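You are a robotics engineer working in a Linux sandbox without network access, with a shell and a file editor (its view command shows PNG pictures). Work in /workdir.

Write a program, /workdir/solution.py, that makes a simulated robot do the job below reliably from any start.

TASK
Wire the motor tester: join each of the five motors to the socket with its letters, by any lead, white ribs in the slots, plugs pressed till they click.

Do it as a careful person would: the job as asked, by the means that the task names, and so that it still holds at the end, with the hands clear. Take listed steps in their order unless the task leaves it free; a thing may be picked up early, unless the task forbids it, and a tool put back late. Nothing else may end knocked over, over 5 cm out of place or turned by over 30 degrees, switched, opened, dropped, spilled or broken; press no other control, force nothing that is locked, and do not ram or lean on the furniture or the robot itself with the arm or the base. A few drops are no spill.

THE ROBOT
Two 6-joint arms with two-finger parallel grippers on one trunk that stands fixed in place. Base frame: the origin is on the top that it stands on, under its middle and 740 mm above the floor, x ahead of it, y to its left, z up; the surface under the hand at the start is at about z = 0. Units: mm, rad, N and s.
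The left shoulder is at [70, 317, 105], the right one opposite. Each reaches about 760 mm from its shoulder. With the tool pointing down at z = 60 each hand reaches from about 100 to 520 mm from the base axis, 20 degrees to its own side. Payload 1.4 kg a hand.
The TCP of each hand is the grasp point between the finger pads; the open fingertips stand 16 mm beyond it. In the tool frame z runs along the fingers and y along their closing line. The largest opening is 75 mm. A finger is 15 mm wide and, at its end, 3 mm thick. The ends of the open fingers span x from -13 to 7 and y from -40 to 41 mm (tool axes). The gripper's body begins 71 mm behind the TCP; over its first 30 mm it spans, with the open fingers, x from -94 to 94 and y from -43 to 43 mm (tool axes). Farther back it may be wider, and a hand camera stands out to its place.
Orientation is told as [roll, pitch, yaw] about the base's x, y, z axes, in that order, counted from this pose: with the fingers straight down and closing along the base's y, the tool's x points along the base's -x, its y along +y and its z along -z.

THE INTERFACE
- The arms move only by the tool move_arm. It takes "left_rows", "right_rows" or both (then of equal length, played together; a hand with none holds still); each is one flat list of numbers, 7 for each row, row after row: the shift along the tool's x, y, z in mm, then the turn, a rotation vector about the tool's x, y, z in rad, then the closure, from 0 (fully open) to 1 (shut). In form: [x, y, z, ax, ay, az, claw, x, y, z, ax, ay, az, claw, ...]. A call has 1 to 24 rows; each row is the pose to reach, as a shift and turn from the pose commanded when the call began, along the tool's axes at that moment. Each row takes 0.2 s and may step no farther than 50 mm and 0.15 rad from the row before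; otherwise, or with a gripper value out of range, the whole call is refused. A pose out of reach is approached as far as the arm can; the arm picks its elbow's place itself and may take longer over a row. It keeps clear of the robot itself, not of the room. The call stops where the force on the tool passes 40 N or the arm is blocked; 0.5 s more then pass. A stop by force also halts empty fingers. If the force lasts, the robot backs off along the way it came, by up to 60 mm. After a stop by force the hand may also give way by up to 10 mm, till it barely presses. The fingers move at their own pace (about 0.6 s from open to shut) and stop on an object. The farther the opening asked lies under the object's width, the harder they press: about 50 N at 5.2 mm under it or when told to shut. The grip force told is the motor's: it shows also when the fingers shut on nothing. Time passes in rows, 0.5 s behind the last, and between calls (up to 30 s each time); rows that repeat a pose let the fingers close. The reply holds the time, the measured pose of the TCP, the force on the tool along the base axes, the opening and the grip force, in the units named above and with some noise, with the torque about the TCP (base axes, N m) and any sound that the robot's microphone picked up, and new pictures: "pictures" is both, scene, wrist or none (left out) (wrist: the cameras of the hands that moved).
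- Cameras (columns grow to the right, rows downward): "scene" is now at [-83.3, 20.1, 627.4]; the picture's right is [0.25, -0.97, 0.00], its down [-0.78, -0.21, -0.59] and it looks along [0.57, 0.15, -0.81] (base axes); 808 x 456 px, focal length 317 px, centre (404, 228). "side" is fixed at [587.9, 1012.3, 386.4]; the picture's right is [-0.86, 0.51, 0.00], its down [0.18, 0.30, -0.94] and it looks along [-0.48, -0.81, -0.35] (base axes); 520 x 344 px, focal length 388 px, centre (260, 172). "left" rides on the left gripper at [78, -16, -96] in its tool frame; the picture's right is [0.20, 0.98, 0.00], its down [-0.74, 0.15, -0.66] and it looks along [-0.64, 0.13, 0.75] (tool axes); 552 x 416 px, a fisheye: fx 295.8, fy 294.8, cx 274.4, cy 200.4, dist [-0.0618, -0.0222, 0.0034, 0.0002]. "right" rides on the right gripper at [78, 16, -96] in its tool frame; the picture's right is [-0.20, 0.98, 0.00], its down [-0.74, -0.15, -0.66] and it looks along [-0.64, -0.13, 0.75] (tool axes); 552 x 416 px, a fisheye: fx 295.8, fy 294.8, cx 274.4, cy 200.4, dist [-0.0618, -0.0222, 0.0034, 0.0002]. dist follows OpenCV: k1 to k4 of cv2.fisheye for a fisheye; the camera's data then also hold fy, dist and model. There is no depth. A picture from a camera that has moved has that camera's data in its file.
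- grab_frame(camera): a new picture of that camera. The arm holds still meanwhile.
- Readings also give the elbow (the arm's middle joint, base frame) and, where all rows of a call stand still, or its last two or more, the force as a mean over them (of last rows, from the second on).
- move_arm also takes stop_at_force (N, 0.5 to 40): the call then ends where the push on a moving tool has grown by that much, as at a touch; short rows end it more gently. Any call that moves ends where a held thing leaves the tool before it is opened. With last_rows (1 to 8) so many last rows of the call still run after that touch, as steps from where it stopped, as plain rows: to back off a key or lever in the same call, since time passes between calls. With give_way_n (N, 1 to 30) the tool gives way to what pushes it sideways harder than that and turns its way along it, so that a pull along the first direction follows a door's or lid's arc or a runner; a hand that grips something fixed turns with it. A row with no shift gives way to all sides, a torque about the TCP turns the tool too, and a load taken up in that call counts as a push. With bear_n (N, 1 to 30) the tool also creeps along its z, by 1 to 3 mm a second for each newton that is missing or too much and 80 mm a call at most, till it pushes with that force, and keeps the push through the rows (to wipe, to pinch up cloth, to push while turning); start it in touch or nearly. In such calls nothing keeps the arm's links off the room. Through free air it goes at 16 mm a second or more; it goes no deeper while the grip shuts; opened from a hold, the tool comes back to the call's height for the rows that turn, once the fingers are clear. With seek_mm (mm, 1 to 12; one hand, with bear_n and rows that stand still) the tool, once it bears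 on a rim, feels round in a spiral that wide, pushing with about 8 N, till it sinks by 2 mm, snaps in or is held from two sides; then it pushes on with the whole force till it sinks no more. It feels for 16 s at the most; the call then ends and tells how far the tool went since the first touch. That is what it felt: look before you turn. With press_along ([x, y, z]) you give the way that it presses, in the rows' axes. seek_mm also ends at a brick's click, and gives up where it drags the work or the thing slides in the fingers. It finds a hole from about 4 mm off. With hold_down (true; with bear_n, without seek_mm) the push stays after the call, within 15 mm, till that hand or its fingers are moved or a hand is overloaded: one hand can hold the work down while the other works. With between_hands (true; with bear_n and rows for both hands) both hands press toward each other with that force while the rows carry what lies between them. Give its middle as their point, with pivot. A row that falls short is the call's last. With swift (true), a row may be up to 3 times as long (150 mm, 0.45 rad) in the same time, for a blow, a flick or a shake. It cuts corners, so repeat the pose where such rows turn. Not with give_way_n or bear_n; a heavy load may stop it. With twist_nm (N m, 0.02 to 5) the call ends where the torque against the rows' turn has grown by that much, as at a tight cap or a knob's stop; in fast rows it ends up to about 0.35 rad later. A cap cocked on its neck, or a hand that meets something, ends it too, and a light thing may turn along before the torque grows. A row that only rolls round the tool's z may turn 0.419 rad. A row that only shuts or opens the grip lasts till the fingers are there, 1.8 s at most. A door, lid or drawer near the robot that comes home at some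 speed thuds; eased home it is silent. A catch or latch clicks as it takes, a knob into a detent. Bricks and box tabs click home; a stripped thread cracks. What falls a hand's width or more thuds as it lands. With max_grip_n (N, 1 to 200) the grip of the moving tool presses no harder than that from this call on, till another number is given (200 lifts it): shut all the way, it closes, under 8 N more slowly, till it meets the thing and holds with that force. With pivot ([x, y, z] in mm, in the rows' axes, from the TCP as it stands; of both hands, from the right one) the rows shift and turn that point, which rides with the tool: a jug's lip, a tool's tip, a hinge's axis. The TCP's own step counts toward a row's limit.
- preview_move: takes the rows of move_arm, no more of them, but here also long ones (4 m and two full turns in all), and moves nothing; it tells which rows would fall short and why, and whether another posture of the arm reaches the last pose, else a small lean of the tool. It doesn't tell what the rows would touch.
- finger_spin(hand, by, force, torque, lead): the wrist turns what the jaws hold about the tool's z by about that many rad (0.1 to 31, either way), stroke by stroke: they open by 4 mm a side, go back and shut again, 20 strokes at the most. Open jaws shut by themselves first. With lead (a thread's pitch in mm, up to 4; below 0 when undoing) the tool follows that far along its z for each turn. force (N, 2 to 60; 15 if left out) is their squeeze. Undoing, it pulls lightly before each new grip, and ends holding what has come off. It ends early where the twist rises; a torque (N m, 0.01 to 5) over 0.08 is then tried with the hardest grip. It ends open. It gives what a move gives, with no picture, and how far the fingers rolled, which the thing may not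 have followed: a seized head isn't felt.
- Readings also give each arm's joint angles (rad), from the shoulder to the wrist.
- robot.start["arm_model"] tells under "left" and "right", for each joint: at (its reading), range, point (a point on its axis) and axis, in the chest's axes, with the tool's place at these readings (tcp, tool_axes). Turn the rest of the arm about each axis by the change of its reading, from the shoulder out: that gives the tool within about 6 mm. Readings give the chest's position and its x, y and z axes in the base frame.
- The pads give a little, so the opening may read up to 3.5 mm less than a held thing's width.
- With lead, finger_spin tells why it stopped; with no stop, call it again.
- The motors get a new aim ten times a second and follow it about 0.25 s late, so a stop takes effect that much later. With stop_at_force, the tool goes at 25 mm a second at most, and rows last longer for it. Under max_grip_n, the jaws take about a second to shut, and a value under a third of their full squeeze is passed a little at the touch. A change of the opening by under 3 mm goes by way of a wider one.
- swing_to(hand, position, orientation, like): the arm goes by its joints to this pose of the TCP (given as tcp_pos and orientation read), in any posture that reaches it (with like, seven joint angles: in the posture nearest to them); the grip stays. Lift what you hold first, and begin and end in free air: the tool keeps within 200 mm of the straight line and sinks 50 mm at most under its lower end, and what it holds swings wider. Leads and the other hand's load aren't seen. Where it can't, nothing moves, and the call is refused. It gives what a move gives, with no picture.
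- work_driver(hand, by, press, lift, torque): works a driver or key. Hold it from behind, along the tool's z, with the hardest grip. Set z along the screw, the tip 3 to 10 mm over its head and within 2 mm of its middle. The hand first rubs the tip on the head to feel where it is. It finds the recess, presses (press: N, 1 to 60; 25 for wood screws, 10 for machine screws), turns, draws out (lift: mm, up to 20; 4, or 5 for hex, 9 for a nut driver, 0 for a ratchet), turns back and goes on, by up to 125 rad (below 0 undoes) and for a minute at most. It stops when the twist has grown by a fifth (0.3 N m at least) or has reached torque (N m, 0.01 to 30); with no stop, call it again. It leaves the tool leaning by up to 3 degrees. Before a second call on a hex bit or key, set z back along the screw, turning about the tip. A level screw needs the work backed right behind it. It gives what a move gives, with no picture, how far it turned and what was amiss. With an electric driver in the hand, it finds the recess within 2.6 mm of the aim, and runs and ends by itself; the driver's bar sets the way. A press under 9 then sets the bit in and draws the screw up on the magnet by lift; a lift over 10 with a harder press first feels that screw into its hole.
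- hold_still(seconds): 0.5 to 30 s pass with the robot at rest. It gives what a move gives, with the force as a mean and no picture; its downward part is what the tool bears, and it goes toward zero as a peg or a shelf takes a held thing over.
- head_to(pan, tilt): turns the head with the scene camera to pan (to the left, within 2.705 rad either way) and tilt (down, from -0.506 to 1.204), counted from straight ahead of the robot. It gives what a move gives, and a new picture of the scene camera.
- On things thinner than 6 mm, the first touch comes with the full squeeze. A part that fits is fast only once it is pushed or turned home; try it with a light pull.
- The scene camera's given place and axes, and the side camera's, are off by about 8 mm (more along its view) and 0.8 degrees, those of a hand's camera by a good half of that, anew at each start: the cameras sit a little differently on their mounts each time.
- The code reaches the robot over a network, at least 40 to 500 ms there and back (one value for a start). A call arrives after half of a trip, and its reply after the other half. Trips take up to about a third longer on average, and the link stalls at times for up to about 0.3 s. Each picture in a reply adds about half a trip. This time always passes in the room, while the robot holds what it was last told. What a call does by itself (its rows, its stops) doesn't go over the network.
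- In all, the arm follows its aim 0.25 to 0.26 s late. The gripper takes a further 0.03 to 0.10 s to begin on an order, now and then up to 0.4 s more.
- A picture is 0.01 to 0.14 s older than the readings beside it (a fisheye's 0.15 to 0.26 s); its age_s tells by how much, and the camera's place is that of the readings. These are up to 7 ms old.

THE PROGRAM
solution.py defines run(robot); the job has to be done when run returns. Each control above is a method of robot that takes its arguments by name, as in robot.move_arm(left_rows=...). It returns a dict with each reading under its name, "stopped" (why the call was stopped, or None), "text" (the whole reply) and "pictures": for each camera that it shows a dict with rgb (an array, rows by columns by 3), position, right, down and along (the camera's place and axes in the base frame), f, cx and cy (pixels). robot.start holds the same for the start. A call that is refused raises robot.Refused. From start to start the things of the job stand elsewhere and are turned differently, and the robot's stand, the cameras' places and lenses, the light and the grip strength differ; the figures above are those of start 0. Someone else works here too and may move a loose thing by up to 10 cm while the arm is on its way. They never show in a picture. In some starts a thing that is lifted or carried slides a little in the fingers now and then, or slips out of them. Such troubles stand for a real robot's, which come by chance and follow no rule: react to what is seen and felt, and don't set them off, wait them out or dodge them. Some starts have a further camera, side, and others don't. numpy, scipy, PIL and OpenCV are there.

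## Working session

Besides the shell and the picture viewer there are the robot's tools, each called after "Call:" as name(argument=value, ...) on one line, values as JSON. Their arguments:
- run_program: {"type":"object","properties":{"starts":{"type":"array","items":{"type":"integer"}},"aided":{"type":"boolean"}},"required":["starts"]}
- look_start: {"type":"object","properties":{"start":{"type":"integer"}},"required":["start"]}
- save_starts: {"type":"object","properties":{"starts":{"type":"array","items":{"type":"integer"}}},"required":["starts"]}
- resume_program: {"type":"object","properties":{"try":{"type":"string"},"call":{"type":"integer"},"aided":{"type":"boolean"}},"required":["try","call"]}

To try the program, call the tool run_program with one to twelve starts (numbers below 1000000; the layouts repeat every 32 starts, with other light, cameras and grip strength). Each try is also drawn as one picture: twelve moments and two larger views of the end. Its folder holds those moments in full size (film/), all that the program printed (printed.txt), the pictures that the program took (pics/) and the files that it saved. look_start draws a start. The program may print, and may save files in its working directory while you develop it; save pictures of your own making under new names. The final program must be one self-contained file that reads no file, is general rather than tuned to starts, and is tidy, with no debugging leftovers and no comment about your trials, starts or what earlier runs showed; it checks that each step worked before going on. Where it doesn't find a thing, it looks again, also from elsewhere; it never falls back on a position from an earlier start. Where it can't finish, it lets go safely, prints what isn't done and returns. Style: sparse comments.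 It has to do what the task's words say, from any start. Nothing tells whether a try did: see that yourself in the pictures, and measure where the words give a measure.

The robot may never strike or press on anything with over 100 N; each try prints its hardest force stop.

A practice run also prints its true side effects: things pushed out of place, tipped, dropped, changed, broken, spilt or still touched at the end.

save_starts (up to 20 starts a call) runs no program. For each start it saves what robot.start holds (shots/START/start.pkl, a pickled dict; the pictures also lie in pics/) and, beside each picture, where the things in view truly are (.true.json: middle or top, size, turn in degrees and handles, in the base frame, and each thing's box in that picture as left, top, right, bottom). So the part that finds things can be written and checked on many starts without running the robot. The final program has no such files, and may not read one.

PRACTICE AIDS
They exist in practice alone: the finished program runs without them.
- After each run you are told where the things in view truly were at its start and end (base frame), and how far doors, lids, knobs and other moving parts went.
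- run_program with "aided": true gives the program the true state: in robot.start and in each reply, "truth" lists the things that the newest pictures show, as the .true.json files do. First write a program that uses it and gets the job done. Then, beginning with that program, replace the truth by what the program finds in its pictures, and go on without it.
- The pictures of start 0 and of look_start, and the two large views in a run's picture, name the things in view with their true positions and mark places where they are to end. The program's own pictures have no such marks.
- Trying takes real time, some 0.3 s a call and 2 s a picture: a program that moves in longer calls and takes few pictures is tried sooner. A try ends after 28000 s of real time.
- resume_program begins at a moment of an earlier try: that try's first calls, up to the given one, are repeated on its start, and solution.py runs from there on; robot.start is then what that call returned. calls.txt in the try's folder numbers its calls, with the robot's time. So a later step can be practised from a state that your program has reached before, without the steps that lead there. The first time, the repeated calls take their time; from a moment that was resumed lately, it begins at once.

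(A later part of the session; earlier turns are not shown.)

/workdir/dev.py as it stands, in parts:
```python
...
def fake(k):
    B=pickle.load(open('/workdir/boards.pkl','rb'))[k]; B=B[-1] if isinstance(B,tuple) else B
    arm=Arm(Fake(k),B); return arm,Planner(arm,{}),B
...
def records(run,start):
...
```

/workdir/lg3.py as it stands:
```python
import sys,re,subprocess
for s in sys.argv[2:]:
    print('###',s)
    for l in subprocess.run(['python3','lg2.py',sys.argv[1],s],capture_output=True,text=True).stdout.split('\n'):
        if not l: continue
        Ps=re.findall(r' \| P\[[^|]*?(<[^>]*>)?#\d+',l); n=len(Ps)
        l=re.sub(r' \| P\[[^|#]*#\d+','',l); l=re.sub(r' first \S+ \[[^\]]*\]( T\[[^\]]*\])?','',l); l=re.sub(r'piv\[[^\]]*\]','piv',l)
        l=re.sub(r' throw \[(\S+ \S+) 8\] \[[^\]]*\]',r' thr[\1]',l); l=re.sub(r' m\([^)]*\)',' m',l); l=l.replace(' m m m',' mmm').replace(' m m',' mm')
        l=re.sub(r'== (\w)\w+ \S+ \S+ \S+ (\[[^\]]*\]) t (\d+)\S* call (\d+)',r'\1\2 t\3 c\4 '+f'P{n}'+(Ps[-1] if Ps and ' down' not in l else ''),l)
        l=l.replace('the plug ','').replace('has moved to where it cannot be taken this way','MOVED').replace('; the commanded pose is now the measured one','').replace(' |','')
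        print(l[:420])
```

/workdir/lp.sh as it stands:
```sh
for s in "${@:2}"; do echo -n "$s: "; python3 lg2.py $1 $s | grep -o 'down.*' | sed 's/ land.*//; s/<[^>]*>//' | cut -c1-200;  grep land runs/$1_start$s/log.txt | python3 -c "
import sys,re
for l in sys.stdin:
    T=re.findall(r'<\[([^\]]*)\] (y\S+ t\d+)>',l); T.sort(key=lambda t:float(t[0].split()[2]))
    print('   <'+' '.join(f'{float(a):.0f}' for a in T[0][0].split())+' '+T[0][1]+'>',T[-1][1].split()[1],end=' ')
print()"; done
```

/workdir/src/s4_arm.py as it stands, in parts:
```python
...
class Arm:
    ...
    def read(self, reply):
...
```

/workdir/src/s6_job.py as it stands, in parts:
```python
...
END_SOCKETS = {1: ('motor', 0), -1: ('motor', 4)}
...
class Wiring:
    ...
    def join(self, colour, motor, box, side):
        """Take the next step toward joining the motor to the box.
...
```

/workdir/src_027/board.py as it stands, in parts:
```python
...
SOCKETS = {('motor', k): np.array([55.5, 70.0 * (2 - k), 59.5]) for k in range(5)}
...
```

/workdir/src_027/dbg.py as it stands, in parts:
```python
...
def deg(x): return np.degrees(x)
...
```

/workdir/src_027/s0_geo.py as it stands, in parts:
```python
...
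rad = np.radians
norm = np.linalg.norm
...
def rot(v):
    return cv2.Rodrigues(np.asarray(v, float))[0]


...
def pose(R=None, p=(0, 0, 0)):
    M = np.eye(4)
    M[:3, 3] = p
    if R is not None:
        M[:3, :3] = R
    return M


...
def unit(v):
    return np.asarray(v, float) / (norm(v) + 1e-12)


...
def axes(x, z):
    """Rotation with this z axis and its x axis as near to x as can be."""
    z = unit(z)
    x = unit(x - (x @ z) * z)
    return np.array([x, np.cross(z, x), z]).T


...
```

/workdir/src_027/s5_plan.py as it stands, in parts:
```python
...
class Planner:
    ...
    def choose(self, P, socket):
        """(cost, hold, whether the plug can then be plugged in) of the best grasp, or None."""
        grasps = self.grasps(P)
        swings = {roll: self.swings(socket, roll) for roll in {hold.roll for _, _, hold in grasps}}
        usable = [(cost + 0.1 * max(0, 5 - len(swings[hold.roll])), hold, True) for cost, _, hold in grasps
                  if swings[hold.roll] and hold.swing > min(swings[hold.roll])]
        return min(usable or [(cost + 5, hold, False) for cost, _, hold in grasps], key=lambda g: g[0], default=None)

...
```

```bash
cd /workdir && python3 lg3.py 028 42 46 54
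```

```text
### 42
b[] t16 c6 P2 G0.0 s65r0 n.89 n.92 down[1 1 2]s65<7 247 6 y29 t90> H14,19s65 F6(T11,19) pivg2 wall[-1 -2 2]0 t10> H-3,28s0 F7(T-3,28) thr[-80 225] H-3,28s0(T-2,28) m OK[1 -0 -12] rise1/0.79
b[m0] t71 c27 P3<-35 217 8 y160 t88> G2.48 s100r1 n.92 !! MOVED
b[m0] t96 c33 P3<-35 217 8 y160 t88> G2.31 s100r1 n.91 !! MOVED
b[m0] t120 c39 P0 rise2/0.90 POP H-1,19s2(T-1,19) thr[-80 205] H-1,20s2(T-0,18) m NO[-4 -1 -6] H-1,20s2(T-1,19) mmm OK[2 1 -12] rise2/0.81
b[m0] t165 c59 P1<-44 200 9 y-138 t88> !! is out of reach
b[m0] t173 c62 P1<-44 200 9 y-138 t88> !! is out of reach
b[m0] t180 c65 P0 rise1/0.88 POP H-3,20s1(T-1,18) thr[-55 225] H-3,20s1(T-1,18) m OK[2 1 -13] rise2/0.84
b[m0] t210 c77 P3<-38 211 8 y164 t88> G2.45 s100r1 n.90 !! MOVED
b[m0] t235 c83 P3<-38 211 8 y164 t88> G2.4 s100r1 n.91 !! MOVED
b[m0] t260 c89 P0 rise1/0.88 POP H-1,20s-1(T-0,19) thr[-55 205] H-2,20s0(T-1,19) mmm OK[2 0 -13] rise-0/0.76
b[m0] t292 c104 P1 G1.89 s100r0 n.96 n.97 down[-1 2 2]s100<-30 191 9 y-101 t89> H16,11s100 F6(T15,13) pivg2 wall[-2 -2 1]0 t9> H-5,31s-3 F7(T-2,28) mmm OK[4 0 -14] rise0/0.87
b[m0 b1] t343 c126 P0 rise1/0.86 POP H-1,20s-3(T0,19) mm NO[1 0 -6] H-0,20s-7(T-1,19) mm OK[2 -0 -13] rise2/0.66
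o[] t385 c145 P2 G0.42 s95r0 n.92 n.94 down[0 -0 0]s95<-84 -234 6 y176 t90> H18,10s95 F6(T16,12) pivg2 wall[5 2 3]180 t9> H-1,28s-2 F7(T-1,28) thr[-80 -225] H-1,29s-1(T-1,29) mmm OK[2 1 -13] rise2/0.79
o[m4] t439 c166 P3 G6.7 s-100r1 unusable n.89 n.91 down[0 -1 -0]s-90<-5 -202 8 y-57 t90> H-18,9s-85r1 F4(T-19,8) !! is held the wrong way lay [-82.1 -257.4 17] [1 .1 -.1]
o[m4] t484 c181 P3 G0.89 s100r3 n.88 n.88 down[1 -1 1]s100<-68 -248 10 y-77 t90> H17,7s100r3 F6(T18,10) pivg2 wall[-0 -3 3]-90 t33> H-1,26s4r3 F6(T-1,28) mmm NO[-3 -0 -11] H-0,26s11r3(T-3,28) mmm OK[-1 -0 -9] rise2/0.76
o[m4 b4] t568 c212 P0 rise0/0.83 POP H0,18s-2(T-0,19) mmm OK[0 1 -11] rise0/0.82
r[] t598 c226 P2 G0.14 s75r0 n.82 n.83 down[-0 -0 2]s65<-148 184 6 y11 t90> H12,16s65 F6(T11,17) pivg2 wall[-2 -2 -0]0 t13> H-3,26s-1 F7(T-4,28) thr[-80 225] H-3,26s-1(T-3,28) mmm OK[1 0 -10] rise1/0.84
r[m0] t653 c248 P3<-33 224 8 y158 t87> G1.9 s100r1 n.88 !! MOVED
r[m0] t678 c254 P2<-33 224 8 y158 t87> G2.29 s100r1 n.86 !! MOVED
r[m0] t694 c259 P0 rise2/0.86 POP H-3,18s1(T-3,18) thr[-80 205] H-3,19s1(T-2,17) mmm OK[1 0 -13] rise3/0.82
r[m0] t727 c274 P1 G0.49 s90r0 n.96 n.98 down[-0 -2 -0]s100<-56 174 16 y-86 t90> H16,6s100 F4(T16,6) pivg-2 wall[-1 -1 2]0 t16> H-5,26s-5 F4(T-7,29) mm OK[1 0 -9] rise1/0.80
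r[m0 b0] t777 c293 P0 rise2/0.85 POP H-5,18s-2(T-2,15) mm NO[-1 -1 -7] H-4,18s-2(T-3,14) mmm NO[-0 1 -7] H-4,18s-2(T-3,14) mmm OK[3 1 -14] rise1/0.86
g[] t830 c317 P2 G0.22 s80r0 n.92 n.93 down[-1 -2 0]s80<109 222 6 y-8 t90> H14,14s80 F6(T13,14) pivg2 wall[-1 -2 2]0 t9> H-1,28s5 F6(T-3,28) thr[-80 225] H-3,28s-4(T-3,28) m NO[5 0 -5] H-3,28s-4(T-3,28) m OK[3 -0 -13] rise1/0.80
g[m0] t895 c342 P3 G2.71 s90r1 n.80 n.82 down[-0 1 2]s95<-20 209 7 y-105 t90> H16,10s95r2 F6(T15,15) !! is held the wrong way lay [-69.8 268.5 18.3] [-.6 .8 -.1]
g[m0] t934 c356 P1 G0.53 s95r0 n.93 n.95 down[-2 -0 1]s95<-81 272 6 y-112 t90> H13,10s95 F5(T11,13) pivg2 wall[-3 -1 0]0 t19> H-7,29s5 F6(T-6,27) mm NO[-2 1 -8] H-8,29s1(T-6,26) mm OK[-0 1 -9] rise2/0.89
y[] t993 c382 P2<-212 -178 6 y161 t90> G0.42 s95r0 END seated 8 t 1002.4
### 46
b[] t18 c6 P4 G0.78 s90r0 n.92 n.93 down[-1 0 2]s90<2 230 6 y-18 t90> H16,13s90 F6(T15,12) pivg2 wall[-2 -2 3]0 t7> H-3,30s-4 F8(T-4,29) thr[-80 225] H-3,30s-5(T-3,29) m OK[3 1 -13] rise3/0.76
b[m0] t80 c28 P3 G0.82 s95r1 n.85 n.87 down[-1 -0 1]s100<-60 230 9 y157 t82> H14,7s100r2 F8(T16,7) !! is held the wrong way lay [-89.7 253.2 17.4] [-.8 .6 -.2]
b[m0] t134 c44 P1 G1.75 s90r0 n.98 n.99 down[0 1 1]s90<-103 260 10 y-116 t82> H16,13s90 F7(T18,12) pivg-14 wall[-3 -1 -1]0 t13> H-9,30s-13 F4(T-8,28) m OK[5 1 -13] rise4/0.85
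b[m0 b1] t185 c64 P0 rise2/0.87 POP H2,20s-2(T1,23) mmm NO[-5 -1 -4] H2,18s-9(T-1,25) mmm NO[-3 -2 -1] H2,19s-8(T-1,24) mmm OK[0 -0 -8] rise5/0.67
y[] t248 c90 P2 G0.54 s95r0 n.96 n.97 down[-1 2 0]s85<-81 -273 6 y180 t90> H14,13s85 F7(T16,13) pivg2 wall[-2 1 1]180 t9> H-4,28s-3 F8(T-3,27) thr[-80 -225] H-4,28s-5(T-2,27) mm NO[6 -0 -10] H-1,28s17(T2,23) mmm NO[-6 2 -12] H0,28s20(T2,24) mm NO[-5 2 -12] !! does not click lay [-70.1 -215.9 41.1] [-.8 -.5 .4]
y[] t347 c125 P3 G1.2 s-10r0 n.45#59 n.49#60 down[1 -4 2]s-35<-73 -223 14 y-53 t40> H4,22s-5r1 m0.61 F0(T-25,26)#61 !! is held the wrong way lay [-16 -217.5 40.2] [.9 .2 -.4]
y[] t402 c142 P3 G5.52 s-75r0 unusable n.61#65 n.66#66 down[2 0 8]s-95<-38 -232 8 y-179 t90> !! something is in the way of the hand
y[] t438 c154 P3 G5.41 s90r2 unusable n.94 n.94 down[-2 -1 3]s90<-57 -270 6 y120 t90> H12,15s90r2 F4(T14,16) !! is held the wrong way lay [-29.5 -273.3 21.4] [-.8 -.5 -0]
y[] t483 c170 P6 G2.25 s90r3 n.89 n.85 down[-2 3 3]s100<-28 -230 13 y87 t107> H16,9s100r3 F3(T16,11) pivg2 wall[-1 -9 -2]-91 t50> H-3,27s5r3 F8(T0,32) thr[-80 -205] H4,27s22r3(T2,31) m NO[-5 -2 -12] H4,27s27r3(T3,29) m NO[-3 -5 -10] H3,26s31r3(T8,24) mmm NO[-2 -1 -13] !! does not click lay [25.9 -282.2 32.6] [.9 .3 .4]
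y[] t597 c207 P8 G2.18 s85r3 n.90 n.91 down[1 -0 4]s75<54 -282 12 y12 t108> H16,17s75r3 F7(T15,16) pivg2 short 39.25919750213938 stopped in row 12 (left hand): the held thing left the tool [62.5 -165.6 61.2] !! stopped in row 12 (left hand): the held thing left the tool
y[] t671 c228 P4 G5.21 s65r2 unusable n.93 n.94 down[-2 4 7]s65<14 -194 7 y67 t85> !! something is in the way of the hand
y[] t704 c239 P4 G5.38 s70r2 unusable n.93 n.94 down[-2 3 6]s70<15 -193 7 y66 t86> !! something is in the way of the hand
y[] t737 c250 P4 G5.58 s70r2 unusable n.93 n.95 down[-3 2 7]s70<15 -193 6 y65 t90> !! something is in the way of the hand
r[] t769 c261 P2 G0.53 s95r0 n.85 n.88 down[-0 4 1]s80<-167 220 6 y-28 t90> H19,16s80 F7(T20,14) pivg2 wall[-2 -0 1]0 t1> H2,30s-3 F7(T3,30) thr[-80 225] H2,30s-4(T2,29) m OK[1 0 -11] rise1/0.77
r[m0] t826 c282 P3 G2.51 s95r1 n.85 n.87 down[3 2 2]s90<-20 217 8 y-150 t90> H17,10s90r1 F6(T19,9) pivg2 wall[-3 -1 2]-90 t15> H-4,26s2r1 F5(T-5,29) m OK[-2 0 -9] rise4/0.81
r[m0 b0] t897 c306 P0 rise2/0.87 POP H-2,20s-1(T0,18) mmm OK[2 1 -14] rise0/0.79
g[] t927 c319 P4 G5.12 s70r2 unusable n.91 n.93 down[1 -0 2]s65<55 228 6 y-101 t89> H12,18s65r2 F7(T11,18) !! is held the wrong way lay [26.8 251.8 19.3] [.7 -.6 .4]
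g[] t971 c334 P3 G5.14 s-75r0 unusable n.82 n.81 down[-0 -0 2]s-70<42 242 19 y-121 t92> stalled 22.7 H-16,17s-70 F6(T-13,15) !! is held the wrong way lay [-32.1 276.8 17.8] [-.6 .8 -.3]
g[] t1023 c352 P0 END seated 4 t 1026.1
### 54
b[] t18 c6 P2 G0.56 s90r0 n.88 n.91 down[1 1 1]s90<10 233 6 y8 t90> H18,12s90 F9(T18,12) pivg2 wall[-4 -2 1]0 t7> H-2,29s-1 F5(T-1,30) thr[-80 225] H-2,29s-1(T-2,30) mmm OK[2 -1 -12] rise3/0.77
b[m0] t81 c29 P3<-23 216 8 y163 t88> G2.55 s90r1 n.79 n.81 !! MOVED
b[m0] t118 c38 P1<-21 209 10 y-102 t90> !! is out of reach
b[m0] t126 c41 P0 rise2/0.85 POP H-3,19s1(T-1,16) thr[-80 205] H-4,19s0(T-0,15) m OK[2 0 -15] rise-0/0.78
b[m0] t158 c53 P1 G2.45 s100r0 n.94 n.97 down[-0 -0 0]s100<-33 191 8 y-97 t89> stalled 20.2 H16,13s100 F6(T15,17) pivg-2 wall[-1 -1 4]0 t10> H-6,33s-3 F7(T-4,29) mm OK[5 1 -15] rise5/0.85
b[m0 b1] t218 c75 P0 rise1/0.86 POP H-1,19s-2(T0,18) m OK[0 1 -9] rise-2/0.78
y[] t248 c87 P2 G0.52 s95r0 n.94 n.96 down[-1 -1 0]s100<-89 -234 6 y165 t90> H19,8s100 F6(T17,12) pivg2 wall[-0 2 1]-180 t7> H-1,28s0 F6(T-1,29) thr[-80 -225] H-1,28s-2(T-0,28) mmm OK[1 2 -12] rise2/0.79
y[m4] t308 c108 P3 G2.31 s100r3 n.90 n.90 down[1 -1 -0]s100<-24 -219 8 y16 t89> H17,6s100r3 F8(T18,9) pivg2 wall[0 2 0]-90 t24> H-4,24s9r3 F3(T-6,30) m OK[-2 2 -10] rise-1/0.77
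y[m4 b4] t374 c130 P0 rise2/0.83 POP H-1,18s0(T0,16) mm NO[-1 0 -7] H-1,18s-1(T0,17) mm OK[-0 0 -11] rise-1/0.79
r[] t420 c147 P2 G0.38 s90r0 n.83 n.85 down[-1 -0 -0]s85<-181 182 6 y36 t90> H17,12s85 F6(T16,13) pivg2 wall[-2 -2 2]0 t6> H-2,28s-2 F6(T-2,28) thr[-80 225] H-1,28s-3(T-1,27) m NO[5 1 -5] H-1,28s-4(T-2,28) mmm OK[1 -0 -10] rise1/0.73
r[m0] t493 c171 P1 G7.12 s-100r3 unusable n.82 n.78 down[1 2 0]s-95<-19 217 10 y-108 t90> H-20,8s-92r3 F5(T-19,9) !! is held the wrong way lay [-101.3 212.5 17] [1 -.3 0]
r[m0] t529 c184 P3 G0.62 s80r1 n.86 n.88 down[-0 -1 -1]s70<-118 215 10 y-119 t85> H14,11s70r1 F6(T13,12) pivg2 wall[-4 -2 2]-89 t23> H-3,20s4r1 F7(T-7,28) mmm OK[-2 -2 -5] rise2/0.80
r[m0 b0] t609 c209 P0 rise2/0.84 POP H-2,19s0(T-0,18) m OK[2 1 -13] rise1/0.74
g[] t639 c222 P2 G0.98 s95r0 n.97 n.95 n.96 down[0 -1 0]s100<204 228 6 y2 t90> H15,9s100 F6(T17,9) pivg2 wall[-0 -6 9]0 t2> H-8,28s-13 F7(T-7,28) !! is held the wrong way lay [93.2 208.2 40.5] [.7 -.7 -.4]
g[] t686 c238 P3 G5.42 s-95r0 unusable n.65#110 n.66#111 down[1 0 0]s-95<99 227 10 y-36 t90> H-2,10s-93r3 m0.61 F5(T12,8)#112 !! is held the wrong way lay [101 278.3 18.2] [.8 -.6 0]
g[] t732 c253 P3 G6.2 s-90r3 unusable n.67#116 n.68#117 down[-0 -1 1]s-95<74 246 11 y-110 t106> stalled 23.9 H-9,20s-93r3 m0.64 F6(T-1,20)#118 !! is held the wrong way lay [25.1 213.7 28.9] [.8 -.6 .1]
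g[] t785 c271 P4 G6.27 s-70r0 unusable n.89 n.90 down[0 0 0]s-65<118 247 6 y-53 t90> H-11,17s-64 F5(T-10,19) !! is held the wrong way lay [32.7 295.3 18.4] [-.5 .8 -.4]
g[] t833 c286 P3 G0.69 s80r1 n.87 n.88 down[-0 -1 0]s75<46 285 10 y-134 t90> H17,14s75r1 F6(T16,15) pivg2 wall[-0 2 1]-90 t16> H0,25s7r1 F8(T1,27) thr[-80 225] H1,25s6r1(T-0,26) m OK[-2 0 -10] rise1/0.75
g[m0] t903 c308 P1 G5.4 s-65r1 unusable n.84 n.84 down[-2 -1 -2]s-65<-63 329 10 y-136 t78> H-14,13s-65r1 F6(T-15,15) !! is held the wrong way lay [-62.9 294 17.8] [.9 -.2 -.4]
g[m0] t941 c322 P3 G0.61 s80r3 n.91 n.93 down[-1 -0 -1]s70<-79 301 10 y33 t90> H14,12s70r3 F5(T15,13) pivg2 wall[-2 3 -0]91 t30> H1,22s11r3 F6(T-1,27) mmm OK[-2 4 -8] rise3/0.84
o[] t1029 c349 P0 END seated 8 t 1035.4
```

```bash
cd /workdir && ./lp.sh 027 0 2 3 5 8 10 14 17 | grep '<' ; for s in 0 1 2 3 5 8 9 10 14 17 27 30; do grep land runs/026_start$s/log.txt | sed 's/  */ /g' | cut -c1-150 | tr '\n' ' '; echo; done | cut -c1-330; cat > t29.py <<'EOF'
from dev import *
for k,side in ((0,1),(14,1),(2,-1)):
    arm,plan,B=fake(k); sock=1 if side>0 else 4
    plan.seated[END_SOCKETS[side]]='red'
    for y in (205,225,245):
        out=[]
        for x in (-20,0,20,40):
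            o=''
            for yaw in (-40,-20,0,20):
                P=pose(rot([0,0,rad(yaw)*side])@axes(np.array([0,side,0.]),[-1,0,0]),[x,side*y,8.05])
                c=plan.choose(P,('box',sock)); o+=f'{c[0]:.1f}s{deg(c[1].swing):.0f}' + ('' if c[2] else 'X')+' ' if c else '-- '
            out.append(f'{x},{y}: '+o)
        print('   ',k,side,'| '.join(out))
EOF
python3 t29.py
```

```text
 land 0 <[101. 171. 18.] y-103 t67> <[ 45. 138. 91.] y-90 t50> 67.2  land 1 <[ 67. 190. 11.] y-88 t72> <[ 44. 138. 89.] y-90 t50> 73.8  land 2 <[ 25. 197. 7.] y-109 t78> <[ 45. 139. 93.] y-90 t50> 80.8  land 3 <[ 71. 202. 8.] y-96 t72> <[ 43. 138. 85.] y-90 t51> 87.5  land 4 <[ 31. 205. 9.] y-164 t84> <[ 43. 138. 90.] y-90 t50> 
 land 0 <[ 6. 231. 8.] y-144 t90> <[ 56. 139. 85.] y-90 t3> 68.9  land 1 <[ 67. 222. 8.] y-146 t90> <[ 55. 140. 83.] y-90 t3> 76.7  land 2 <[ 29. 227. 8.] y-147 t90> <[ 55. 140. 85.] y-89 t3> 84.4  land 3 <[ 84. 232. 8.] y135 t90> <[ 54. 139. 85.] y-90 t6> 92.4  land 4 <[-48. 234. 9.] y-105 t90> <[ 53. 141. 80.] y-90 t5> 101.2 
 land 0 <[145. 113. 9.] y-72 t81> <[ 46. 135. 88.] y-90 t55> 62.5  land 1 <[137. 135. 9.] y-66 t80> <[ 44. 137. 89.] y-89 t56> 68.8  land 2 <[134. 163. 11.] y-56 t71> <[ 44. 137. 89.] y-89 t56> 75.6  land 3 <[136. 169. 9.] y-121 t79> <[ 44. 137. 87.] y-90 t56> 81.9  land 4 <[ -6. 283. 9.] y48 t89> <[ 43. 137. 90.] y-89 t55> 90.1
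 land 0 <[ 103. -161. 17.] y-82 t74> <[ 45. -144. 96.] y-90 t75> 59.8  land 1 <[ 100. -173. 16.] y-121 t87> <[ 40. -145. 90.] y-91 t76> 66.1  land 2 <[ 60. -199. 10.] y-64 t90> <[ 41. -146. 92.] y-90 t75> 73.0  land 3 <[ 79. -211. 8.] y-70 t75> <[ 42. -145. 92.] y-90 t75> 79.9  land 4 <[ 83. -250. 9.] y-122 t90> <[ 41. -145. 93.
 land 0 <[ 129. -159. 9.] y-91 t80> <[ 47. -145. 87.] y-91 t43> 85.4  land 1 <[ 130. -175. 9.] y-101 t80> <[ 45. -144. 88.] y-91 t43> 91.9  land 2 <[ 115. -196. 12.] y-124 t67> <[ 44. -144. 84.] y-91 t43> 98.9  land 3 <[ 85. -233. 8.] y-105 t90> <[ 44. -142. 85.] y-91 t44> 105.4  land 4 <[ 30. -260. 8.] y47 t90> <[ 46. -143. 89.
 land 0 <[ 55. -196. 10.] y-71 t90> <[ 49. -141. 92.] y-90 t74> 62.5  land 1 <[ 46. -211. 10.] y-70 t89> <[ 45. -144. 92.] y-90 t74> 68.8  land 2 <[ 16. -222. 6.] y-68 t90> <[ 45. -143. 91.] y-91 t75> 75.3  land 3 <[ 66. -227. 10.] y-54 t90> <[ 48. -143. 91.] y-90 t74> 81.9  land 4 <[ 62. -252. 11.] y-167 t69> <[ 46. -145. 93.] 
 land 0 <[ 22. 220. 9.] y-178 t85> <[ 51. 139. 84.] y-90 t2> 64.9  land 1 <[ 55. 223. 8.] y-150 t90> <[ 49. 141. 84.] y-90 t6> 71.7  land 2 <[ 13. 204. 8.] y-125 t90> <[ 52. 141. 86.] y-90 t6> 78.4  land 3 <[ 89. 205. 11.] y-137 t73> <[ 49. 142. 81.] y-90 t6> 84.8  land 4 <[-85. 240. 8.] y-142 t90> <[ 49. 143. 86.] y-89 t5> 92.7
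 land 0 <[ 111. -148. 14.] y-83 t87> <[ 45. -145. 86.] y-91 t48> 62.0  land 1 <[ 100. -184. 14.] y155 t95> <[ 48. -147. 88.] y-91 t48> 68.6  land 2 <[ 40. -220. 6.] y-77 t90> <[ 44. -143. 83.] y-90 t49> 75.7  land 3 <[ 56. -220. 8.] y-103 t90> <[ 46. -144. 86.] y-90 t48> 82.5  land 4 <[ 28. -234. 9.] y-73 t90> <[ 47. -146. 88.] 
 land 0 <[ 97. -193. 11.] y-47 t74> <[ 47. -143. 88.] y-91 t37> 66.9  land 1 <[ 68. -212. 8.] y-33 t90> <[ 47. -145. 87.] y-91 t38> 74.0  land 2 <[ 48. -232. 10.] y-50 t83> <[ 45. -145. 86.] y-90 t38> 81.2  land 3 <[ 46. -220. 9.] y-67 t83> <[ 44. -140. 84.] y-90 t38> 87.9  land 4 <[ -7. -248. 8.] y24 t90> <[ 46. -144. 84.] y-90
 land 0 <[ 58. 176. 15.] y-169 t80> <[ 50. 140. 86.] y-90 t2> 64.7  land 1 <[ 43. 235. 8.] y-137 t90> <[ 51. 141. 87.] y-89 t2> 71.4  land 2 <[ 11. 240. 8.] y-154 t90> <[ 50. 139. 86.] y-90 t2> 78.3  land 3 <[ 50. 278. 8.] y169 t90> <[ 49. 140. 83.] y-90 t3> 85.3  land 4 <[-83. 240. 8.] y158 t87> <[ 50. 141. 87.] y-90 t2> 93.4 
 land 0 <[ 49. -195. 10.] y-74 t90> <[ 46. -141. 95.] y-90 t74> 80.0  land 1 <[ 48. -221. 11.] y-69 t83> <[ 45. -141. 96.] y-90 t74> 86.1  land 2 <[ 37. -247. 11.] y-59 t83> <[ 43. -140. 96.] y-90 t75> 92.8  land 3 <[ 64. -256. 17.] y-43 t89> <[ 45. -141. 96.] y-90 t74> 98.9  land 4 <[ 49. -264. 10.] y-157 t95> <[ 43. -143. 94.]
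 land 0 <[ 64. -198. 10.] y-35 t77> <[ 48. -145. 87.] y-91 t37> 62.6  land 1 <[ 24. -216. 8.] y-92 t90> <[ 48. -145. 87.] y-91 t37> 69.1  land 2 <[ 24. -227. 8.] y-55 t90> <[ 48. -144. 86.] y-90 t37> 76.0  land 3 <[ 148. -184. 8.] y118 t90> <[ 48. -145. 86.] y-90 t37> 82.8  land 4 <[ 11. -308. 8.] y58 t87> <[ 46. -143. 88.] y-90
    0 1 -20,205: 2.6s90 5.9s-95X 1.6s95 0.5s70 | 0,205: 6.3s-70X 5.9s-100X 1.5s75 0.7s70 | 20,205: 6.3s-80X 6.0s-105X 1.4s80 0.9s75 | 40,205: 6.0s-105X 2.6s80 1.4s75 0.8s75 
    0 1 -20,225: 2.7s100 2.3s100 0.6s70 0.5s70 | 0,225: 2.7s95 1.7s100 0.6s70 0.5s75 | 20,225: 5.7s-85X 1.5s100 0.6s70 0.5s75 | 40,225: 2.6s100 1.0s75 0.6s75 0.6s80 
    0 1 -20,245: 1.5s100 1.2s90 0.5s70 0.5s70 | 0,245: 2.6s100 0.8s75 0.5s70 0.5s75 | 20,245: 1.8s95 0.5s70 0.5s75 0.5s75 | 40,245: 1.4s100 0.6s80 0.5s75 0.6s80 
    14 1 -20,205: 2.6s90 5.9s-95X 1.6s95 0.5s70 | 0,205: 6.4s-80X 5.9s-100X 1.5s75 0.7s70 | 20,205: 6.3s-80X 6.0s-105X 1.4s80 0.6s65 | 40,205: 6.0s-105X 2.6s80 1.4s70 0.8s75 
    14 1 -20,225: 2.7s100 2.3s100 0.6s70 0.5s70 | 0,225: 2.7s95 1.7s100 0.6s70 0.5s70 | 20,225: 5.7s-85X 1.5s100 0.6s70 0.5s70 | 40,225: 2.6s100 1.0s75 0.6s75 0.6s80 
    14 1 -20,245: 1.5s100 1.2s90 0.5s70 0.5s70 | 0,245: 2.6s100 0.8s75 0.5s70 0.5s70 | 20,245: 1.8s95 0.5s70 0.5s70 0.5s70 | 40,245: 1.4s100 0.6s80 0.5s75 0.6s80 
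    2 -1 -20,205: 2.6s90 6.7s-110X 1.6s95 0.7s85 | 0,205: 6.8s-110X 6.5s-70X 1.6s80 0.9s85 | 20,205: 6.8s-110X 6.6s-100X 1.5s85 1.2s90 | 40,205: 6.9s-105X 2.6s80 1.5s90 1.3s90 
    2 -1 -20,225: 2.7s100 2.3s100 0.7s80 0.7s85 | 0,225: 2.7s95 1.7s100 0.7s85 0.7s90 | 20,225: 6.5s-85X 1.5s100 0.8s90 0.7s90 | 40,225: 2.6s100 1.1s85 0.9s95 0.8s95 
    2 -1 -20,245: 1.5s100 1.2s90 0.7s85 0.7s90 | 0,245: 2.6s100 0.8s75 0.7s90 0.8s95 | 20,245: 1.8s95 0.7s85 0.8s95 0.8s95 | 40,245: 1.4s100 0.7s90 0.8s95 0.9s100 bash: ./lp.sh: Permission denied
```

```bash
cd /workdir && bash lp.sh 027 0 2 3 5 8 10 14 17 | grep '<'; grep -h "throw" -A40 runs/028_start38/log.txt | grep -E "throw|held|pressed|rise" | sed 's/  */ /g' | sed -E 's/^ held.* w [0-9.]+ [0-9.]+/held/; s/^ pressed.*\] </pressed </; s/^ rise.*\] [0-9.]+ </rise </' | cut -c1-110 | head -60
```

```text
   <35 180 14 y-154 t90> t1    <7 194 8 y-131 t90> t1    <-44 199 8 y-177 t90> t1 
   <56 222 8 y-149 t90> t2    <31 228 8 y-146 t90> t2    <-45 199 10 y-100 t89> t3 
   <2 -229 8 y16 t90> t1    <14 -208 8 y-44 t90> t1    <-32 -210 8 y13 t88> t4 
   <103 -161 15 y-11 t80> t2    <42 -218 8 y-24 t90> t2    <34 -215 14 y43 t54> t2 
   <11 -220 8 y109 t90> t2    <7 -206 8 y-48 t90> t1    <-39 -205 8 y7 t88> t1 
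   <4 -238 8 y-45 t90> t2    <19 -202 8 y-47 t90> t2    <-26 -200 8 y4 t89> t2 
   <39 180 14 y-120 t90> t1    <7 195 8 y-133 t90> t2    <-44 198 8 y-177 t90> t1 
 throw [-80. 225. 8.] [-89.4 201.8 145. ]
held <[-23. 222. 9.] y161 t85> <[ 45. 140. 101.] y-90 t1> T[-3. -0. 28.]
held <[-22. 221. 8.] y-145 t90> <[ 49. 139. 88.] y-89 t0> T[-3. 0. 27.]
pressed <[-22. 221. 8.] y-144 t90> <[ 55. 140. 69.] y-90 t1>
rise <[-22. 221. 8.] y-144 t90> <[ 55. 140. 69.] y-90 t1>
 throw [ -80. -225. 8.] [ -89.6 -202.6 145. ]
held <[ -24. -224. 8.] y15 t89> <[ 45. -146. 101.] y-91 t0> T[-2. -1. 25.]
held <[ -24. -224. 8.] y-39 t90> <[ 52. -142. 88.] y-91 t2> T[-2. -0. 26.]
held <[ -24. -224. 8.] y-41 t90> <[ 48. -141. 87.] y-90 t3> T[-3. -1. 26.]
held <[ -24. -224. 8.] y-42 t90> <[ 48. -141. 88.] y-90 t2> T[-2. -0. 26.]
pressed <[ -24. -223. 8.] y17 t89> <[ 55. -140. 69.] y-90 t1>
rise <[ -24. -223. 8.] y17 t89> <[ 55. -140. 69.] y-90 t1>
 throw [-80. 225. 8.] [-86.8 201.3 145. ]
held <[-27. 221. 8.] y-143 t90> <[ 46. 139. 100.] y-90 t1> T[-0. 0. 28.]
held <[-27. 221. 8.] y-140 t90> <[ 50. 139. 89.] y-90 t2> T[-1. 1. 28.]
pressed <[-27. 220. 8.] y159 t88> <[ 55. 140. 69.] y-90 t1>
rise <[-27. 220. 8.] y159 t88> <[ 55. 140. 69.] y-90 t1>
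 throw [-80. 205. 8.] [-88.1 181.7 145. ]
held <[-43. 197. 8.] y-125 t90> <[ 44. 141. 97.] y-91 t2> T[ 0. 1. 17.]
held <[-43. 197. 8.] y175 t89> <[ 50. 138. 88.] y-90 t2> T[-0. -0. 18.]
pressed <[-42. 197. 8.] y170 t88> <[ 55. 140. 69.] y-90 t2>
rise <[-42. 197. 8.] y170 t88> <[ 55. 140. 69.] y-90 t0>
 throw [-55. 225. 8.] [-62.9 201.6 145. ]
held <[-16. 211. 8.] y-138 t90> <[ 45. 139. 100.] y-90 t1> T[ 0. -0. 18.]
held <[-16. 211. 8.] y163 t90> <[ 49. 138. 88.] y-90 t2> T[ 0. 0. 17.]
pressed <[-15. 210. 8.] y162 t88> <[ 55. 140. 69.] y-90 t3>
rise <[-15. 210. 8.] y162 t88> <[ 55. 140. 69.] y-90 t1>
 throw [-105. 225. 8.] [-112. 201.6 145. ]
held <[-51. 218. 8.] y167 t89> <[ 45. 140. 99.] y-90 t2> T[ 1. -1. 18.]
held <[-51. 217. 8.] y164 t87> <[ 49. 139. 88.] y-89 t3> T[ 1. 0. 18.]
held <[-51. 217. 8.] y163 t87> <[ 51. 138. 86.] y-90 t2> T[ 1. 0. 18.]
pressed <[-51. 217. 8.] y162 t86> <[ 55. 140. 69.] y-90 t2>
rise <[-51. 217. 8.] y162 t86> <[ 55. 140. 69.] y-90 t1>
 throw [ -80. -225. 8.] [ -89.8 -201.7 145. ]
held <[ -18. -216. 8.] y-45 t90> <[ 46. -145. 99.] y-90 t3> T[-2. -2. 29.]
held <[ -18. -216. 8.] y-42 t90> <[ 52. -139. 85.] y-90 t4> T[-2. -1. 28.]
held <[ -18. -216. 8.] y-42 t90> <[ 51. -140. 84.] y-90 t4> T[-2. -0. 29.]
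held <[ -18. -216. 8.] y-42 t90> <[ 51. -140. 85.] y-90 t4> T[-3. -0. 29.]
pressed <[ -18. -216. 8.] y15 t89> <[ 55. -140. 69.] y-90 t2>
rise <[ -18. -216. 8.] y16 t89> <[ 55. -140. 69.] y-90 t2>
 throw [ -80. -205. 8.] [ -87.2 -181.8 145. ]
held <[ -53. -208. 8.] y-49 t90> <[ 45. -146. 101.] y-90 t1> T[ 1. -2. 18.]
held <[ -53. -208. 8.] y7 t89> <[ 49. -141. 86.] y-90 t2> T[ 1. -1. 18.]
held <[ -53. -208. 8.] y7 t89> <[ 52. -141. 88.] y-90 t1> T[ 0. -1. 17.]
held <[ -53. -208. 8.] y7 t89> <[ 51. -141. 88.] y-90 t2> T[-1. 0. 18.]
pressed <[ -53. -208. 8.] y11 t87> <[ 53. -141. 78.] y-90 t2>
held <[ -53. -208. 8.] y10 t89> <[ 43. -143. 96.] y-90 t2> T[-0. 0. 18.]
held <[ -53. -208. 8.] y10 t89> <[ 49. -143. 88.] y-90 t4> T[-0. -1. 18.]
held <[ -53. -208. 8.] y10 t89> <[ 51. -141. 87.] y-90 t5> T[ 0. -1. 18.]
pressed <[ -52. -207. 8.] y14 t86> <[ 56. -140. 69.] y-90 t3>
```

```bash
cd /workdir && ls runs/028_start38/film | head -20; cat full.py; python3 lg2.py 028 38 60 140 | cut -c1-300
```

```text
00_0s.png
01_39s.png
02_77s.png
03_117s.png
04_168s.png
05_242s.png
06_341s.png
07_484s.png
08_677s.png
09_794s.png
10_942s.png
11_1021s.png
from dev import *
# full.py RUN start:snap ... -> v/a.png (whole wrist pictures)
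ims=[]
for a in sys.argv[2:]:
    s,n=a.split(':'); d=records(sys.argv[1],int(s))[int(n)]; im=cv2.imread(d['pic']); im=(255*(im/255.)**.75).astype(np.uint8); cv2.putText(im,a,(4,16),0,.6,(0,0,255),2); ims.append(im)
mosaic(ims,3 if len(ims)>4 else 2)

== red m3 b1 1 [m0] t 66.7 call 26 | P[-24 223 13]n[-.9 .4 .3]r[.3 .9 -.3].81<-22 221 8 y-144 t90>#9 | P[-22 222 9]n[-1 .3 .1]r[-.3 -.8 -.5].78<-22 221 8 y-144 t90>#10 | P[-22 221 7]n[-.9 .4 0]r[.4 .9 -0].78<-22 221 8 y-144 t90>#11 | G2.5 s90r1 n.88 n.87 down[3 4 1]s90<-22 221 8 y-148 t90> H17,9s90r
== red m3 b1 1 [m0 b1] t 135.3 call 51 rise0/0.87 POP H-3,20s1(T-0,17) m(-0.5,-3.0) m(-0.2,0.8) NO[-1 -0 -6] H-3,20s1(T-1,17) m(-3.8,0.4) m(2.5,0.6) m(1.8,0.6) OK[3 1 -14] rise2/0.82
```

```bash
cd /workdir && cat > t32.py <<'EOF'
from dev import *
import re
run=sys.argv[1]; rows=[]
for d in sorted(glob.glob(f'/workdir/runs/{run}_start*')):
    st=int(d.split('start')[1]); R=records(run,st); L=open(d+'/log.txt').read().split('\n'); kind=''; 
    for i,l in enumerate(L):
        w=l.split()
        if not w: continue
        if w[0]=='==': kind='move'; n=0
        if w[0]=='wall': kind='piv'
        if w[0]=='snap': sn=int(w[1])
        if w[0]=='held': held=l
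        if w[0]=='miss': miss=[float(x) for x in re.search(r'\[([^\]]*)\]',l).group(1).split()]
        if w[0]=='pressed':
            r=R[sn]; roll=int(held.split(']')[1].split()[1]); P=r['seen']@r['P']
            T=min(r['truth'],key=lambda t:norm(t[0]-P[:3,3]),default=None)
            if T is None or norm(T[0]-P[:3,3])>20: continue
            s=min(SOCKETS,key=lambda s:norm(SOCKETS[s]-P[:3,3])); e=T[0]-P[:3,3]
            eye=(r['seen']@r['mount'])[:3,3]; d_=unit(P[:3,3]-eye); along=e@d_; 
            TT=[(np.array([float(x) for x in c.split()]),y) for c,y in re.findall(r'<\[([^\]]*)\] (y\S+ t\d+)>',l)]
            c,y=min(TT,key=lambda t:norm(t[0]-SOCKETS[s]),default=(np.zeros(3),''))
            rows.append((kind+str(roll%2),w[1],e,along,e-along*d_))
            if w[1]=='False': print(st,sn,kind,roll,s,'n',n,'miss',np.array(miss[:2]),'true-est',e,'along %.1f'%along,'t',T[2],'stuck at',c-SOCKETS[s]-[0,0,16],y)
            n+=1
for k in sorted({r[0] for r in rows}):
    for ok in ('True','False'):
        S=[r for r in rows if r[0]==k and r[1]==ok]
        if S: print(k,ok,len(S),'err',np.mean([r[2] for r in S],0),np.std([r[2] for r in S],0),'along',np.round([np.mean([r[3] for r in S]),np.std([r[3] for r in S])],1),'perp',np.mean([r[4] for r in S],0),np.std([r[4] for r in S],0))
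EOF
python3 t32.py 028
```

```text
0 35 piv 3 ('box', 1) n 0 miss [0.5 0.7] true-est [-0.7 -0.3 -2.6] along 2.1 t 7 stuck at [-1.  -1.  -2.8] y91 t5
0 37 piv 3 ('box', 1) n 1 miss [ 0.5 -0.1] true-est [-0.  -2.7 -5.6] along 6.0 t 6 stuck at [-1.  -2.  -2.8] y91 t7
0 40 piv 3 ('box', 1) n 2 miss [-0.8  0. ] true-est [-0.5 -3.7 -4.6] along 5.8 t 6 stuck at [-1.  -2.  -2.8] y91 t6
0 68 move 0 ('motor', 0) n 0 miss [-1.  -0.2] true-est [-0.5 -0.9  1.6] along -1.7 t 3 stuck at [ 1.  -7.  -0.9] y-90 t2
0 70 move 0 ('motor', 0) n 1 miss [-1.   0.1] true-est [ 0.9 -0.1 -1.1] along 1.4 t 3 stuck at [ 2.  -6.  -0.9] y-90 t1
0 73 move 0 ('motor', 0) n 2 miss [0.2 0.9] true-est [ 0.4 -0.1 -1. ] along 1.1 t 2 stuck at [ 0.   9.  -0.9] y-90 t3
34 94 move 0 ('motor', 1) n 0 miss [-0.2  0.1] true-est [-1.5 -0.4  2.6] along -3.0 t 0 stuck at [-3.  -2.  -0.9] y-89 t1
34 97 move 0 ('motor', 1) n 1 miss [-0.9 -0.8] true-est [-2.4 -0.6  2.3] along -3.3 t 2 stuck at [-1.  -7.  -0.9] y-89 t2
34 100 move 0 ('motor', 1) n 2 miss [-0.2 -0.2] true-est [-2.1 -0.1  2. ] along -2.9 t 2 stuck at [-3.  -2.  -0.9] y-90 t1
34 110 piv 1 ('motor', 1) n 0 miss [ 0.5 -0.7] true-est [-0.1 -1.2  1.3] along -1.7 t 5 stuck at [-3.   2.  -0.9] y-89 t2
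35 7 piv 0 ('motor', 0) n 0 miss [-0.6  1.1] true-est [ 0.5 -0.3  0.2] along 0.1 t 2 stuck at [-3.  -2.  -0.9] y-90 t5
35 142 move 0 ('motor', 2) n 0 miss [0.7 0.2] true-est [-1.3 -0.2  2.5] along -2.8 t 2 stuck at [-2.  -2.  -0.9] y-90 t3
37 37 piv 0 ('motor', 4) n 0 miss [-1.2  2.9] true-est [-0.8  0.8 -0.3] along -0.0 t 5 stuck at [ 8.   0.  -7.9] y-90 t44
37 39 piv 0 ('motor', 4) n 1 miss [ 0.2 -0.3] true-est [-4.8 -1.9  5.3] along -7.3 t 39 stuck at [-22.    6.  -26.9] y-91 t42
37 41 piv 0 ('motor', 4) n 2 miss [-0.6  0.3] true-est [-2.4 -0.8  2.6] along -3.6 t 21 stuck at [ 4.   0.  -5.9] y-90 t18
37 109 move 0 ('motor', 0) n 0 miss [-2.2 -0. ] true-est [-1.1 -0.3  0.8] along -1.3 t 5 stuck at [-3.  -1.  -0.9] y-90 t3
37 144 move 0 ('motor', 1) n 0 miss [-0.3 -1.1] true-est [-3.  -1.2  3. ] along -4.3 t 1 stuck at [-4.  -6.  -0.9] y-91 t1
38 24 move 0 ('motor', 3) n 0 miss [-0.2  0.8] true-est [-1.8 -0.9  3.3] along -3.9 t 3 stuck at [-3.   0.  -0.9] y-90 t2
38 179 move 0 ('motor', 4) n 0 miss [ 0.1 -0.3] true-est [0.1 0.2 1.5] along -1.2 t 2 stuck at [-2.  -1.  -0.9] y-90 t2
42 20 move 0 ('motor', 0) n 0 miss [-0.3  1. ] true-est [-0.5 -0.2  1.2] along -1.3 t 2 stuck at [-4.  -2.  -0.9] y-90 t3
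42 62 move 0 ('motor', 3) n 0 miss [ 0.9 -0.1] true-est [-0.5 -0.2  2.5] along -2.4 t 5 stuck at [-2.   1.  -0.9] y-90 t5
42 94 piv 3 ('box', 4) n 0 miss [-1.5  3.2] true-est [-0.  -1.5 -0.6] along 1.4 t 14 stuck at [ 0.  -3.  -7.8] y-91 t14
42 145 move 0 ('motor', 1) n 0 miss [-0.5  0.6] true-est [-2.1 -0.9  3.8] along -4.3 t 3 stuck at [-4.  -1.  -0.9] y-88 t4
42 149 move 0 ('motor', 1) n 1 miss [-1.7 -0. ] true-est [-2.1 -1.3  3.6] along -4.3 t 4 stuck at [-2.  -2.  -0.9] y-89 t2
42 162 piv 0 ('motor', 0) n 0 miss [-0.6  0.3] true-est [-0.2 -0.6  0.2] along -0.4 t 2 stuck at [ 4.   0.  -0.9] y-90 t1
42 179 piv 0 ('box', 2) n 0 miss [-0.5  0.5] true-est [-2.  -0.8  3.9] along -4.4 t 2 stuck at [-3.  -1.  -0.8] y-90 t2
46 30 move 0 ('motor', 3) n 0 miss [1.3 1.2] true-est [ 0.7 -1.1 -1.8] along 1.7 t 3 stuck at [-4.  -2.  -0.9] y-90 t3
46 34 move 0 ('motor', 3) n 1 miss [-2.3  0.1] true-est [ 1.4 -0.3 -5.5] along 5.5 t 4 stuck at [-3.  -2.  -0.9] y-90 t5
46 48 piv 0 ('motor', 4) n 0 miss [1. 0.] true-est [-1.1 -1.3  2.3] along -2.7 t 3 stuck at [ 0.   0.  -1.9] y-90 t17
46 52 piv 0 ('motor', 4) n 1 miss [ 6.6 -0.8] true-est [-3.8 -0.8  3.5] along -5.2 t 2 stuck at [-7.  -2.  -0.9] y-90 t2
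46 55 piv 0 ('motor', 4) n 2 miss [0.2 0.1] true-est [-4.2 -1.1  4.6] along -6.3 t 3 stuck at [-4.   0.  -0.9] y-90 t1
46 84 piv 3 ('motor', 4) n 0 miss [0.2 1.1] true-est [-1.2 -2.7 -3.5] along 4.1 t 27 stuck at [ 0.  -7.  -4.9] y-89 t27
46 86 piv 3 ('motor', 4) n 1 miss [-0.2  0.7] true-est [-0.2 -1.9 -2.4] along 2.9 t 29 stuck at [ 0.  -6.  -5.9] y-92 t54
46 90 piv 3 ('motor', 4) n 2 miss [ 1.5 -2.5] true-est [-2.   3.2 -0.9] along -2.4 t 56 stuck at [-3.  -6.  -7.9] y-98 t81
54 61 move 0 ('motor', 2) n 0 miss [-1.1  0.3] true-est [-1.3 -0.3  2.5] along -2.8 t 3 stuck at [-3.   0.  -0.9] y-89 t3
54 73 piv 0 ('motor', 0) n 0 miss [-1.  -0.1] true-est [-0.  -0.3  1.1] along -1.0 t 3 stuck at [ 3.   0.  -0.9] y-89 t2
move0 True 46 err [-0.9 -0.7  1.5] [0.9 0.4 1.5] along [-1.8  1.7] perp [ 0.1 -0.4  0. ] [0.3 0.4 0.2]
move0 False 18 err [-0.9 -0.5  1.3] [1.2 0.4 2.3] along [-1.7  2.5] perp [ 0.1 -0.3  0. ] [0.4 0.4 0.3]
piv0 True 37 err [-0.2 -0.4  0.9] [0.9 0.5 1.5] along [-0.9  1.7] perp [ 0.2 -0.3  0.1] [0.3 0.5 0.2]
piv0 False 10 err [-1.9 -0.7  2.3] [1.8 0.7 1.9] along [-3.1  2.6] perp [ 0.2 -0.3  0.1] [0.4 0.5 0.3]
piv1 True 18 err [ 0.6 -0.3 -2.2] [0.6 2.3 2. ] along [2.7 2.5] perp [ 0.5 -0.1 -0.1] [0.6 0.3 0.3]
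piv1 False 8 err [-0.6 -1.3 -2.3] [0.6 2.  2.1] along [2.3 2.9] perp [-0.9  0.4 -0.7] [0.5 0.6 0.8]
```

```bash
cd /workdir && cat > lgo.sh <<'EOF'
# lgo.sh RUN START CALL N : go lines from a call on
awk -v c="$3" -v n="$4" '/^==/{ if ($NF>=c) on=1 } on&&/^ +(go|miss|pressed|fix|touch|aim|light)/{print; if(++k>=n) exit}' runs/$1_start$2/log.txt | sed -E 's/ +/ /g; s/\[ /[/g; s/\. / /g; s/\.\]/]/g; s/ q \[[^]]*\]//; s/<[^>]*>//g' | cut -c1-170
EOF
bash lgo.sh 028 34 99 24 | tail -15; echo; bash lgo.sh 028 0 161 42 | tail -31
```

```text
 go way [-23 30 -7 -13 -9 -26] lag [-3.4 16.5 -17.5 -2.2 -6.4 -9 ] err [-0.1 -3.7 0.5] 
 fix 13 [0.5 -0.7 -1.1 -0.1 -0.1 0.1] call 110
 miss [-0.1 -4.4 0 ] nose [-4.3 -5 8.1]
 go way [12 -40 57 -41 42 9] lag [3.3 -16.9 7.1 -8.1 1.8 3.3] err [-0.9 2.6 -2.2] 
 fix 12 [1.6 0.2 0.7 0.1 0 -0.1] call 111
 miss [-1.3 4.5 0 ] nose [-3.5 4 3.9]
 go way [-0 16 -34 20 -20 -5] lag [1.4 15.6 -6.7 3.6 -8.9 -4.3] err [1.3 0.5 2.2] 
 fix 12 [0.8 0.6 -0 -0.2 0.1 -0.1] call 112
 miss [4.4 0.5 0 ] nose [-1.7 -0.5 10.5]
 go way [0 -0 4 -4 -0 0] lag [0.7 82.2 45.9 -50.9 47.2 -2.6] err [-0.4 -0.3 5.2] F
 go way [0 16 -3 3 3 -1] lag [0.4 101.9 45.1 -48.8 60.8 -4.4] err [1.4 0.3 -4.7] F
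 pressed True [1.5 0.6 -14.7] [-2.2, 2.6, 18.9]  
 go way [-0 -0 0 0 0 -0] lag [-0.8 20.3 16 -16 5.1 0.1] err [-0 -0.3 4.5] F
 go way [-1 21 -218 176 -2 -0] lag [0.4 12.4 -9.1 107.5 -7.1 0.5] err [18.4 -15.7 -3.8] 
 fix 7 [0.8 0.4 2.1 -0.6 -0 -0.2] call 117

 go way [4 0 -4 -2 1 1] lag [5.2 2.2 -7.6 -8.1 1.5 4 ] err [-0 -0.5 -0.8] 
 fix 11 [0.4 -0.2 0.1 0.1 -0 -0.2] call 171
 miss [-1 -0.2 0 ] nose [-4.7 -1.1 6.5]
 go way [-0 0 3 -4 0 -0] lag [-0.9 74.9 60.7 -74.7 1.7 -5.2] err [0.3 -4.4 6.8] F
 go way [-2 15 9 -13 20 -9] lag [-3.9 99.7 71.1 -93.3 0.8 -9.7] err [-0.6 -4.4 5.1] F
 pressed False [-0.1 -5 -4.9] [-1.4, -0.9, 25.5]  
 go way [-2 -42 12 30 0 -2] lag [-2.8 -9.8 4.9 8.7 3.5 -4.6] err [0.2 -0.9 -3.8] 
 fix 12 [-0.4 0 0.3 -0.1 -0.1 0.1] call 174
 go way [-3 38 -10 -22 3 1] lag [-2.5 10.9 -13.5 -5.8 5 5.4] err [-1.1 0.4 0.1] 
 fix 11 [-0.8 -0.1 -0.2 0 -0.2 0 ] call 175
 miss [-1 0.1 0 ] nose [-5.2 -0.9 7.2]
 go way [-0 0 3 -4 0 -0] lag [-1.7 79.5 60.3 -75.5 4.8 -4.6] err [1.2 -4.9 9.4] F
 go way [-2 19 15 -18 25 -7] lag [-5.2 104.1 73 -97 3.4 -12.5] err [0.1 -5.3 7 ] F
 pressed False [0.6 -6.1 -3 ] [0.6, -1.1, 27.3]  
 go way [-2 -42 12 30 0 -2] lag [-6.5 -14.9 12.9 -0.4 3.7 -7.7] err [0.4 -2 0.6] 
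 fix 11 [-0.8 0 0.3 -0.1 -0.1 0 ] call 178
 go way [-4 20 18 -44 3 -4] lag [-0.9 12 4.9 -4.9 5.1 -3.7] err [-2.4 1.2 -1.4] 
 fix 10 [-0.8 -0.1 -0.3 0.1 -0.1 0 ] call 179
 miss [-3.9 1.1 0 ] nose [-7.2 0.4 5.7]
 go way [6 2 -9 -0 0 5] lag [2.8 7.1 -11 -1.8 1.9 2.9] err [0.9 -1 -0.9] 
 fix 10 [0.3 -0.2 -0.3 0 0.2 -0.1] call 180
 miss [0.2 0.9 0 ] nose [-3.4 0.1 6.1]
 go way [-0 0 3 -4 0 -0] lag [6.8 72.2 62.6 -66.9 -54.5 5.1] err [-0.1 8.6 9.5] F
 go way [7 16 17 -9 -35 5] lag [8.4 103 69.6 -84.6 -67.5 8.2] err [-1.5 8 7.4] F
 pressed False [-1.3 9.3 -2.5] [0.1, 1.3, 25.5]  
 go way [-2 -42 12 30 0 -2] lag [2.5 -12.1 4.2 5.8 -8.4 0.3] err [-0.2 2.8 0.6] 
 go way [-22 177 322 -342 -48 -19] lag [-2 19.6 1.5 -3 -2.1 -2.9] err [0.5 -0.5 3.4] 
 go way [-1 28 24 -40 4 -1] lag [-0.7 14.6 8.5 -20.1 2 -3 ] err [-2.4 -0.6 -0.1] 
 go way [1 -33 -134 167 -0 1] lag [-0.3 -12.5 -14.3 3.9 1.4 0.9] err [-0.4 -1.5 -0.9] 
 fix 17 [0.7 0.5 0.1 0 0 0 ] call 187
 go way [-2 21 152 -173 0 -2] lag [-0.2 13.1 3.7 -2.3 0.2 1.7] err [-0.2 0.8 -1.5] 
```

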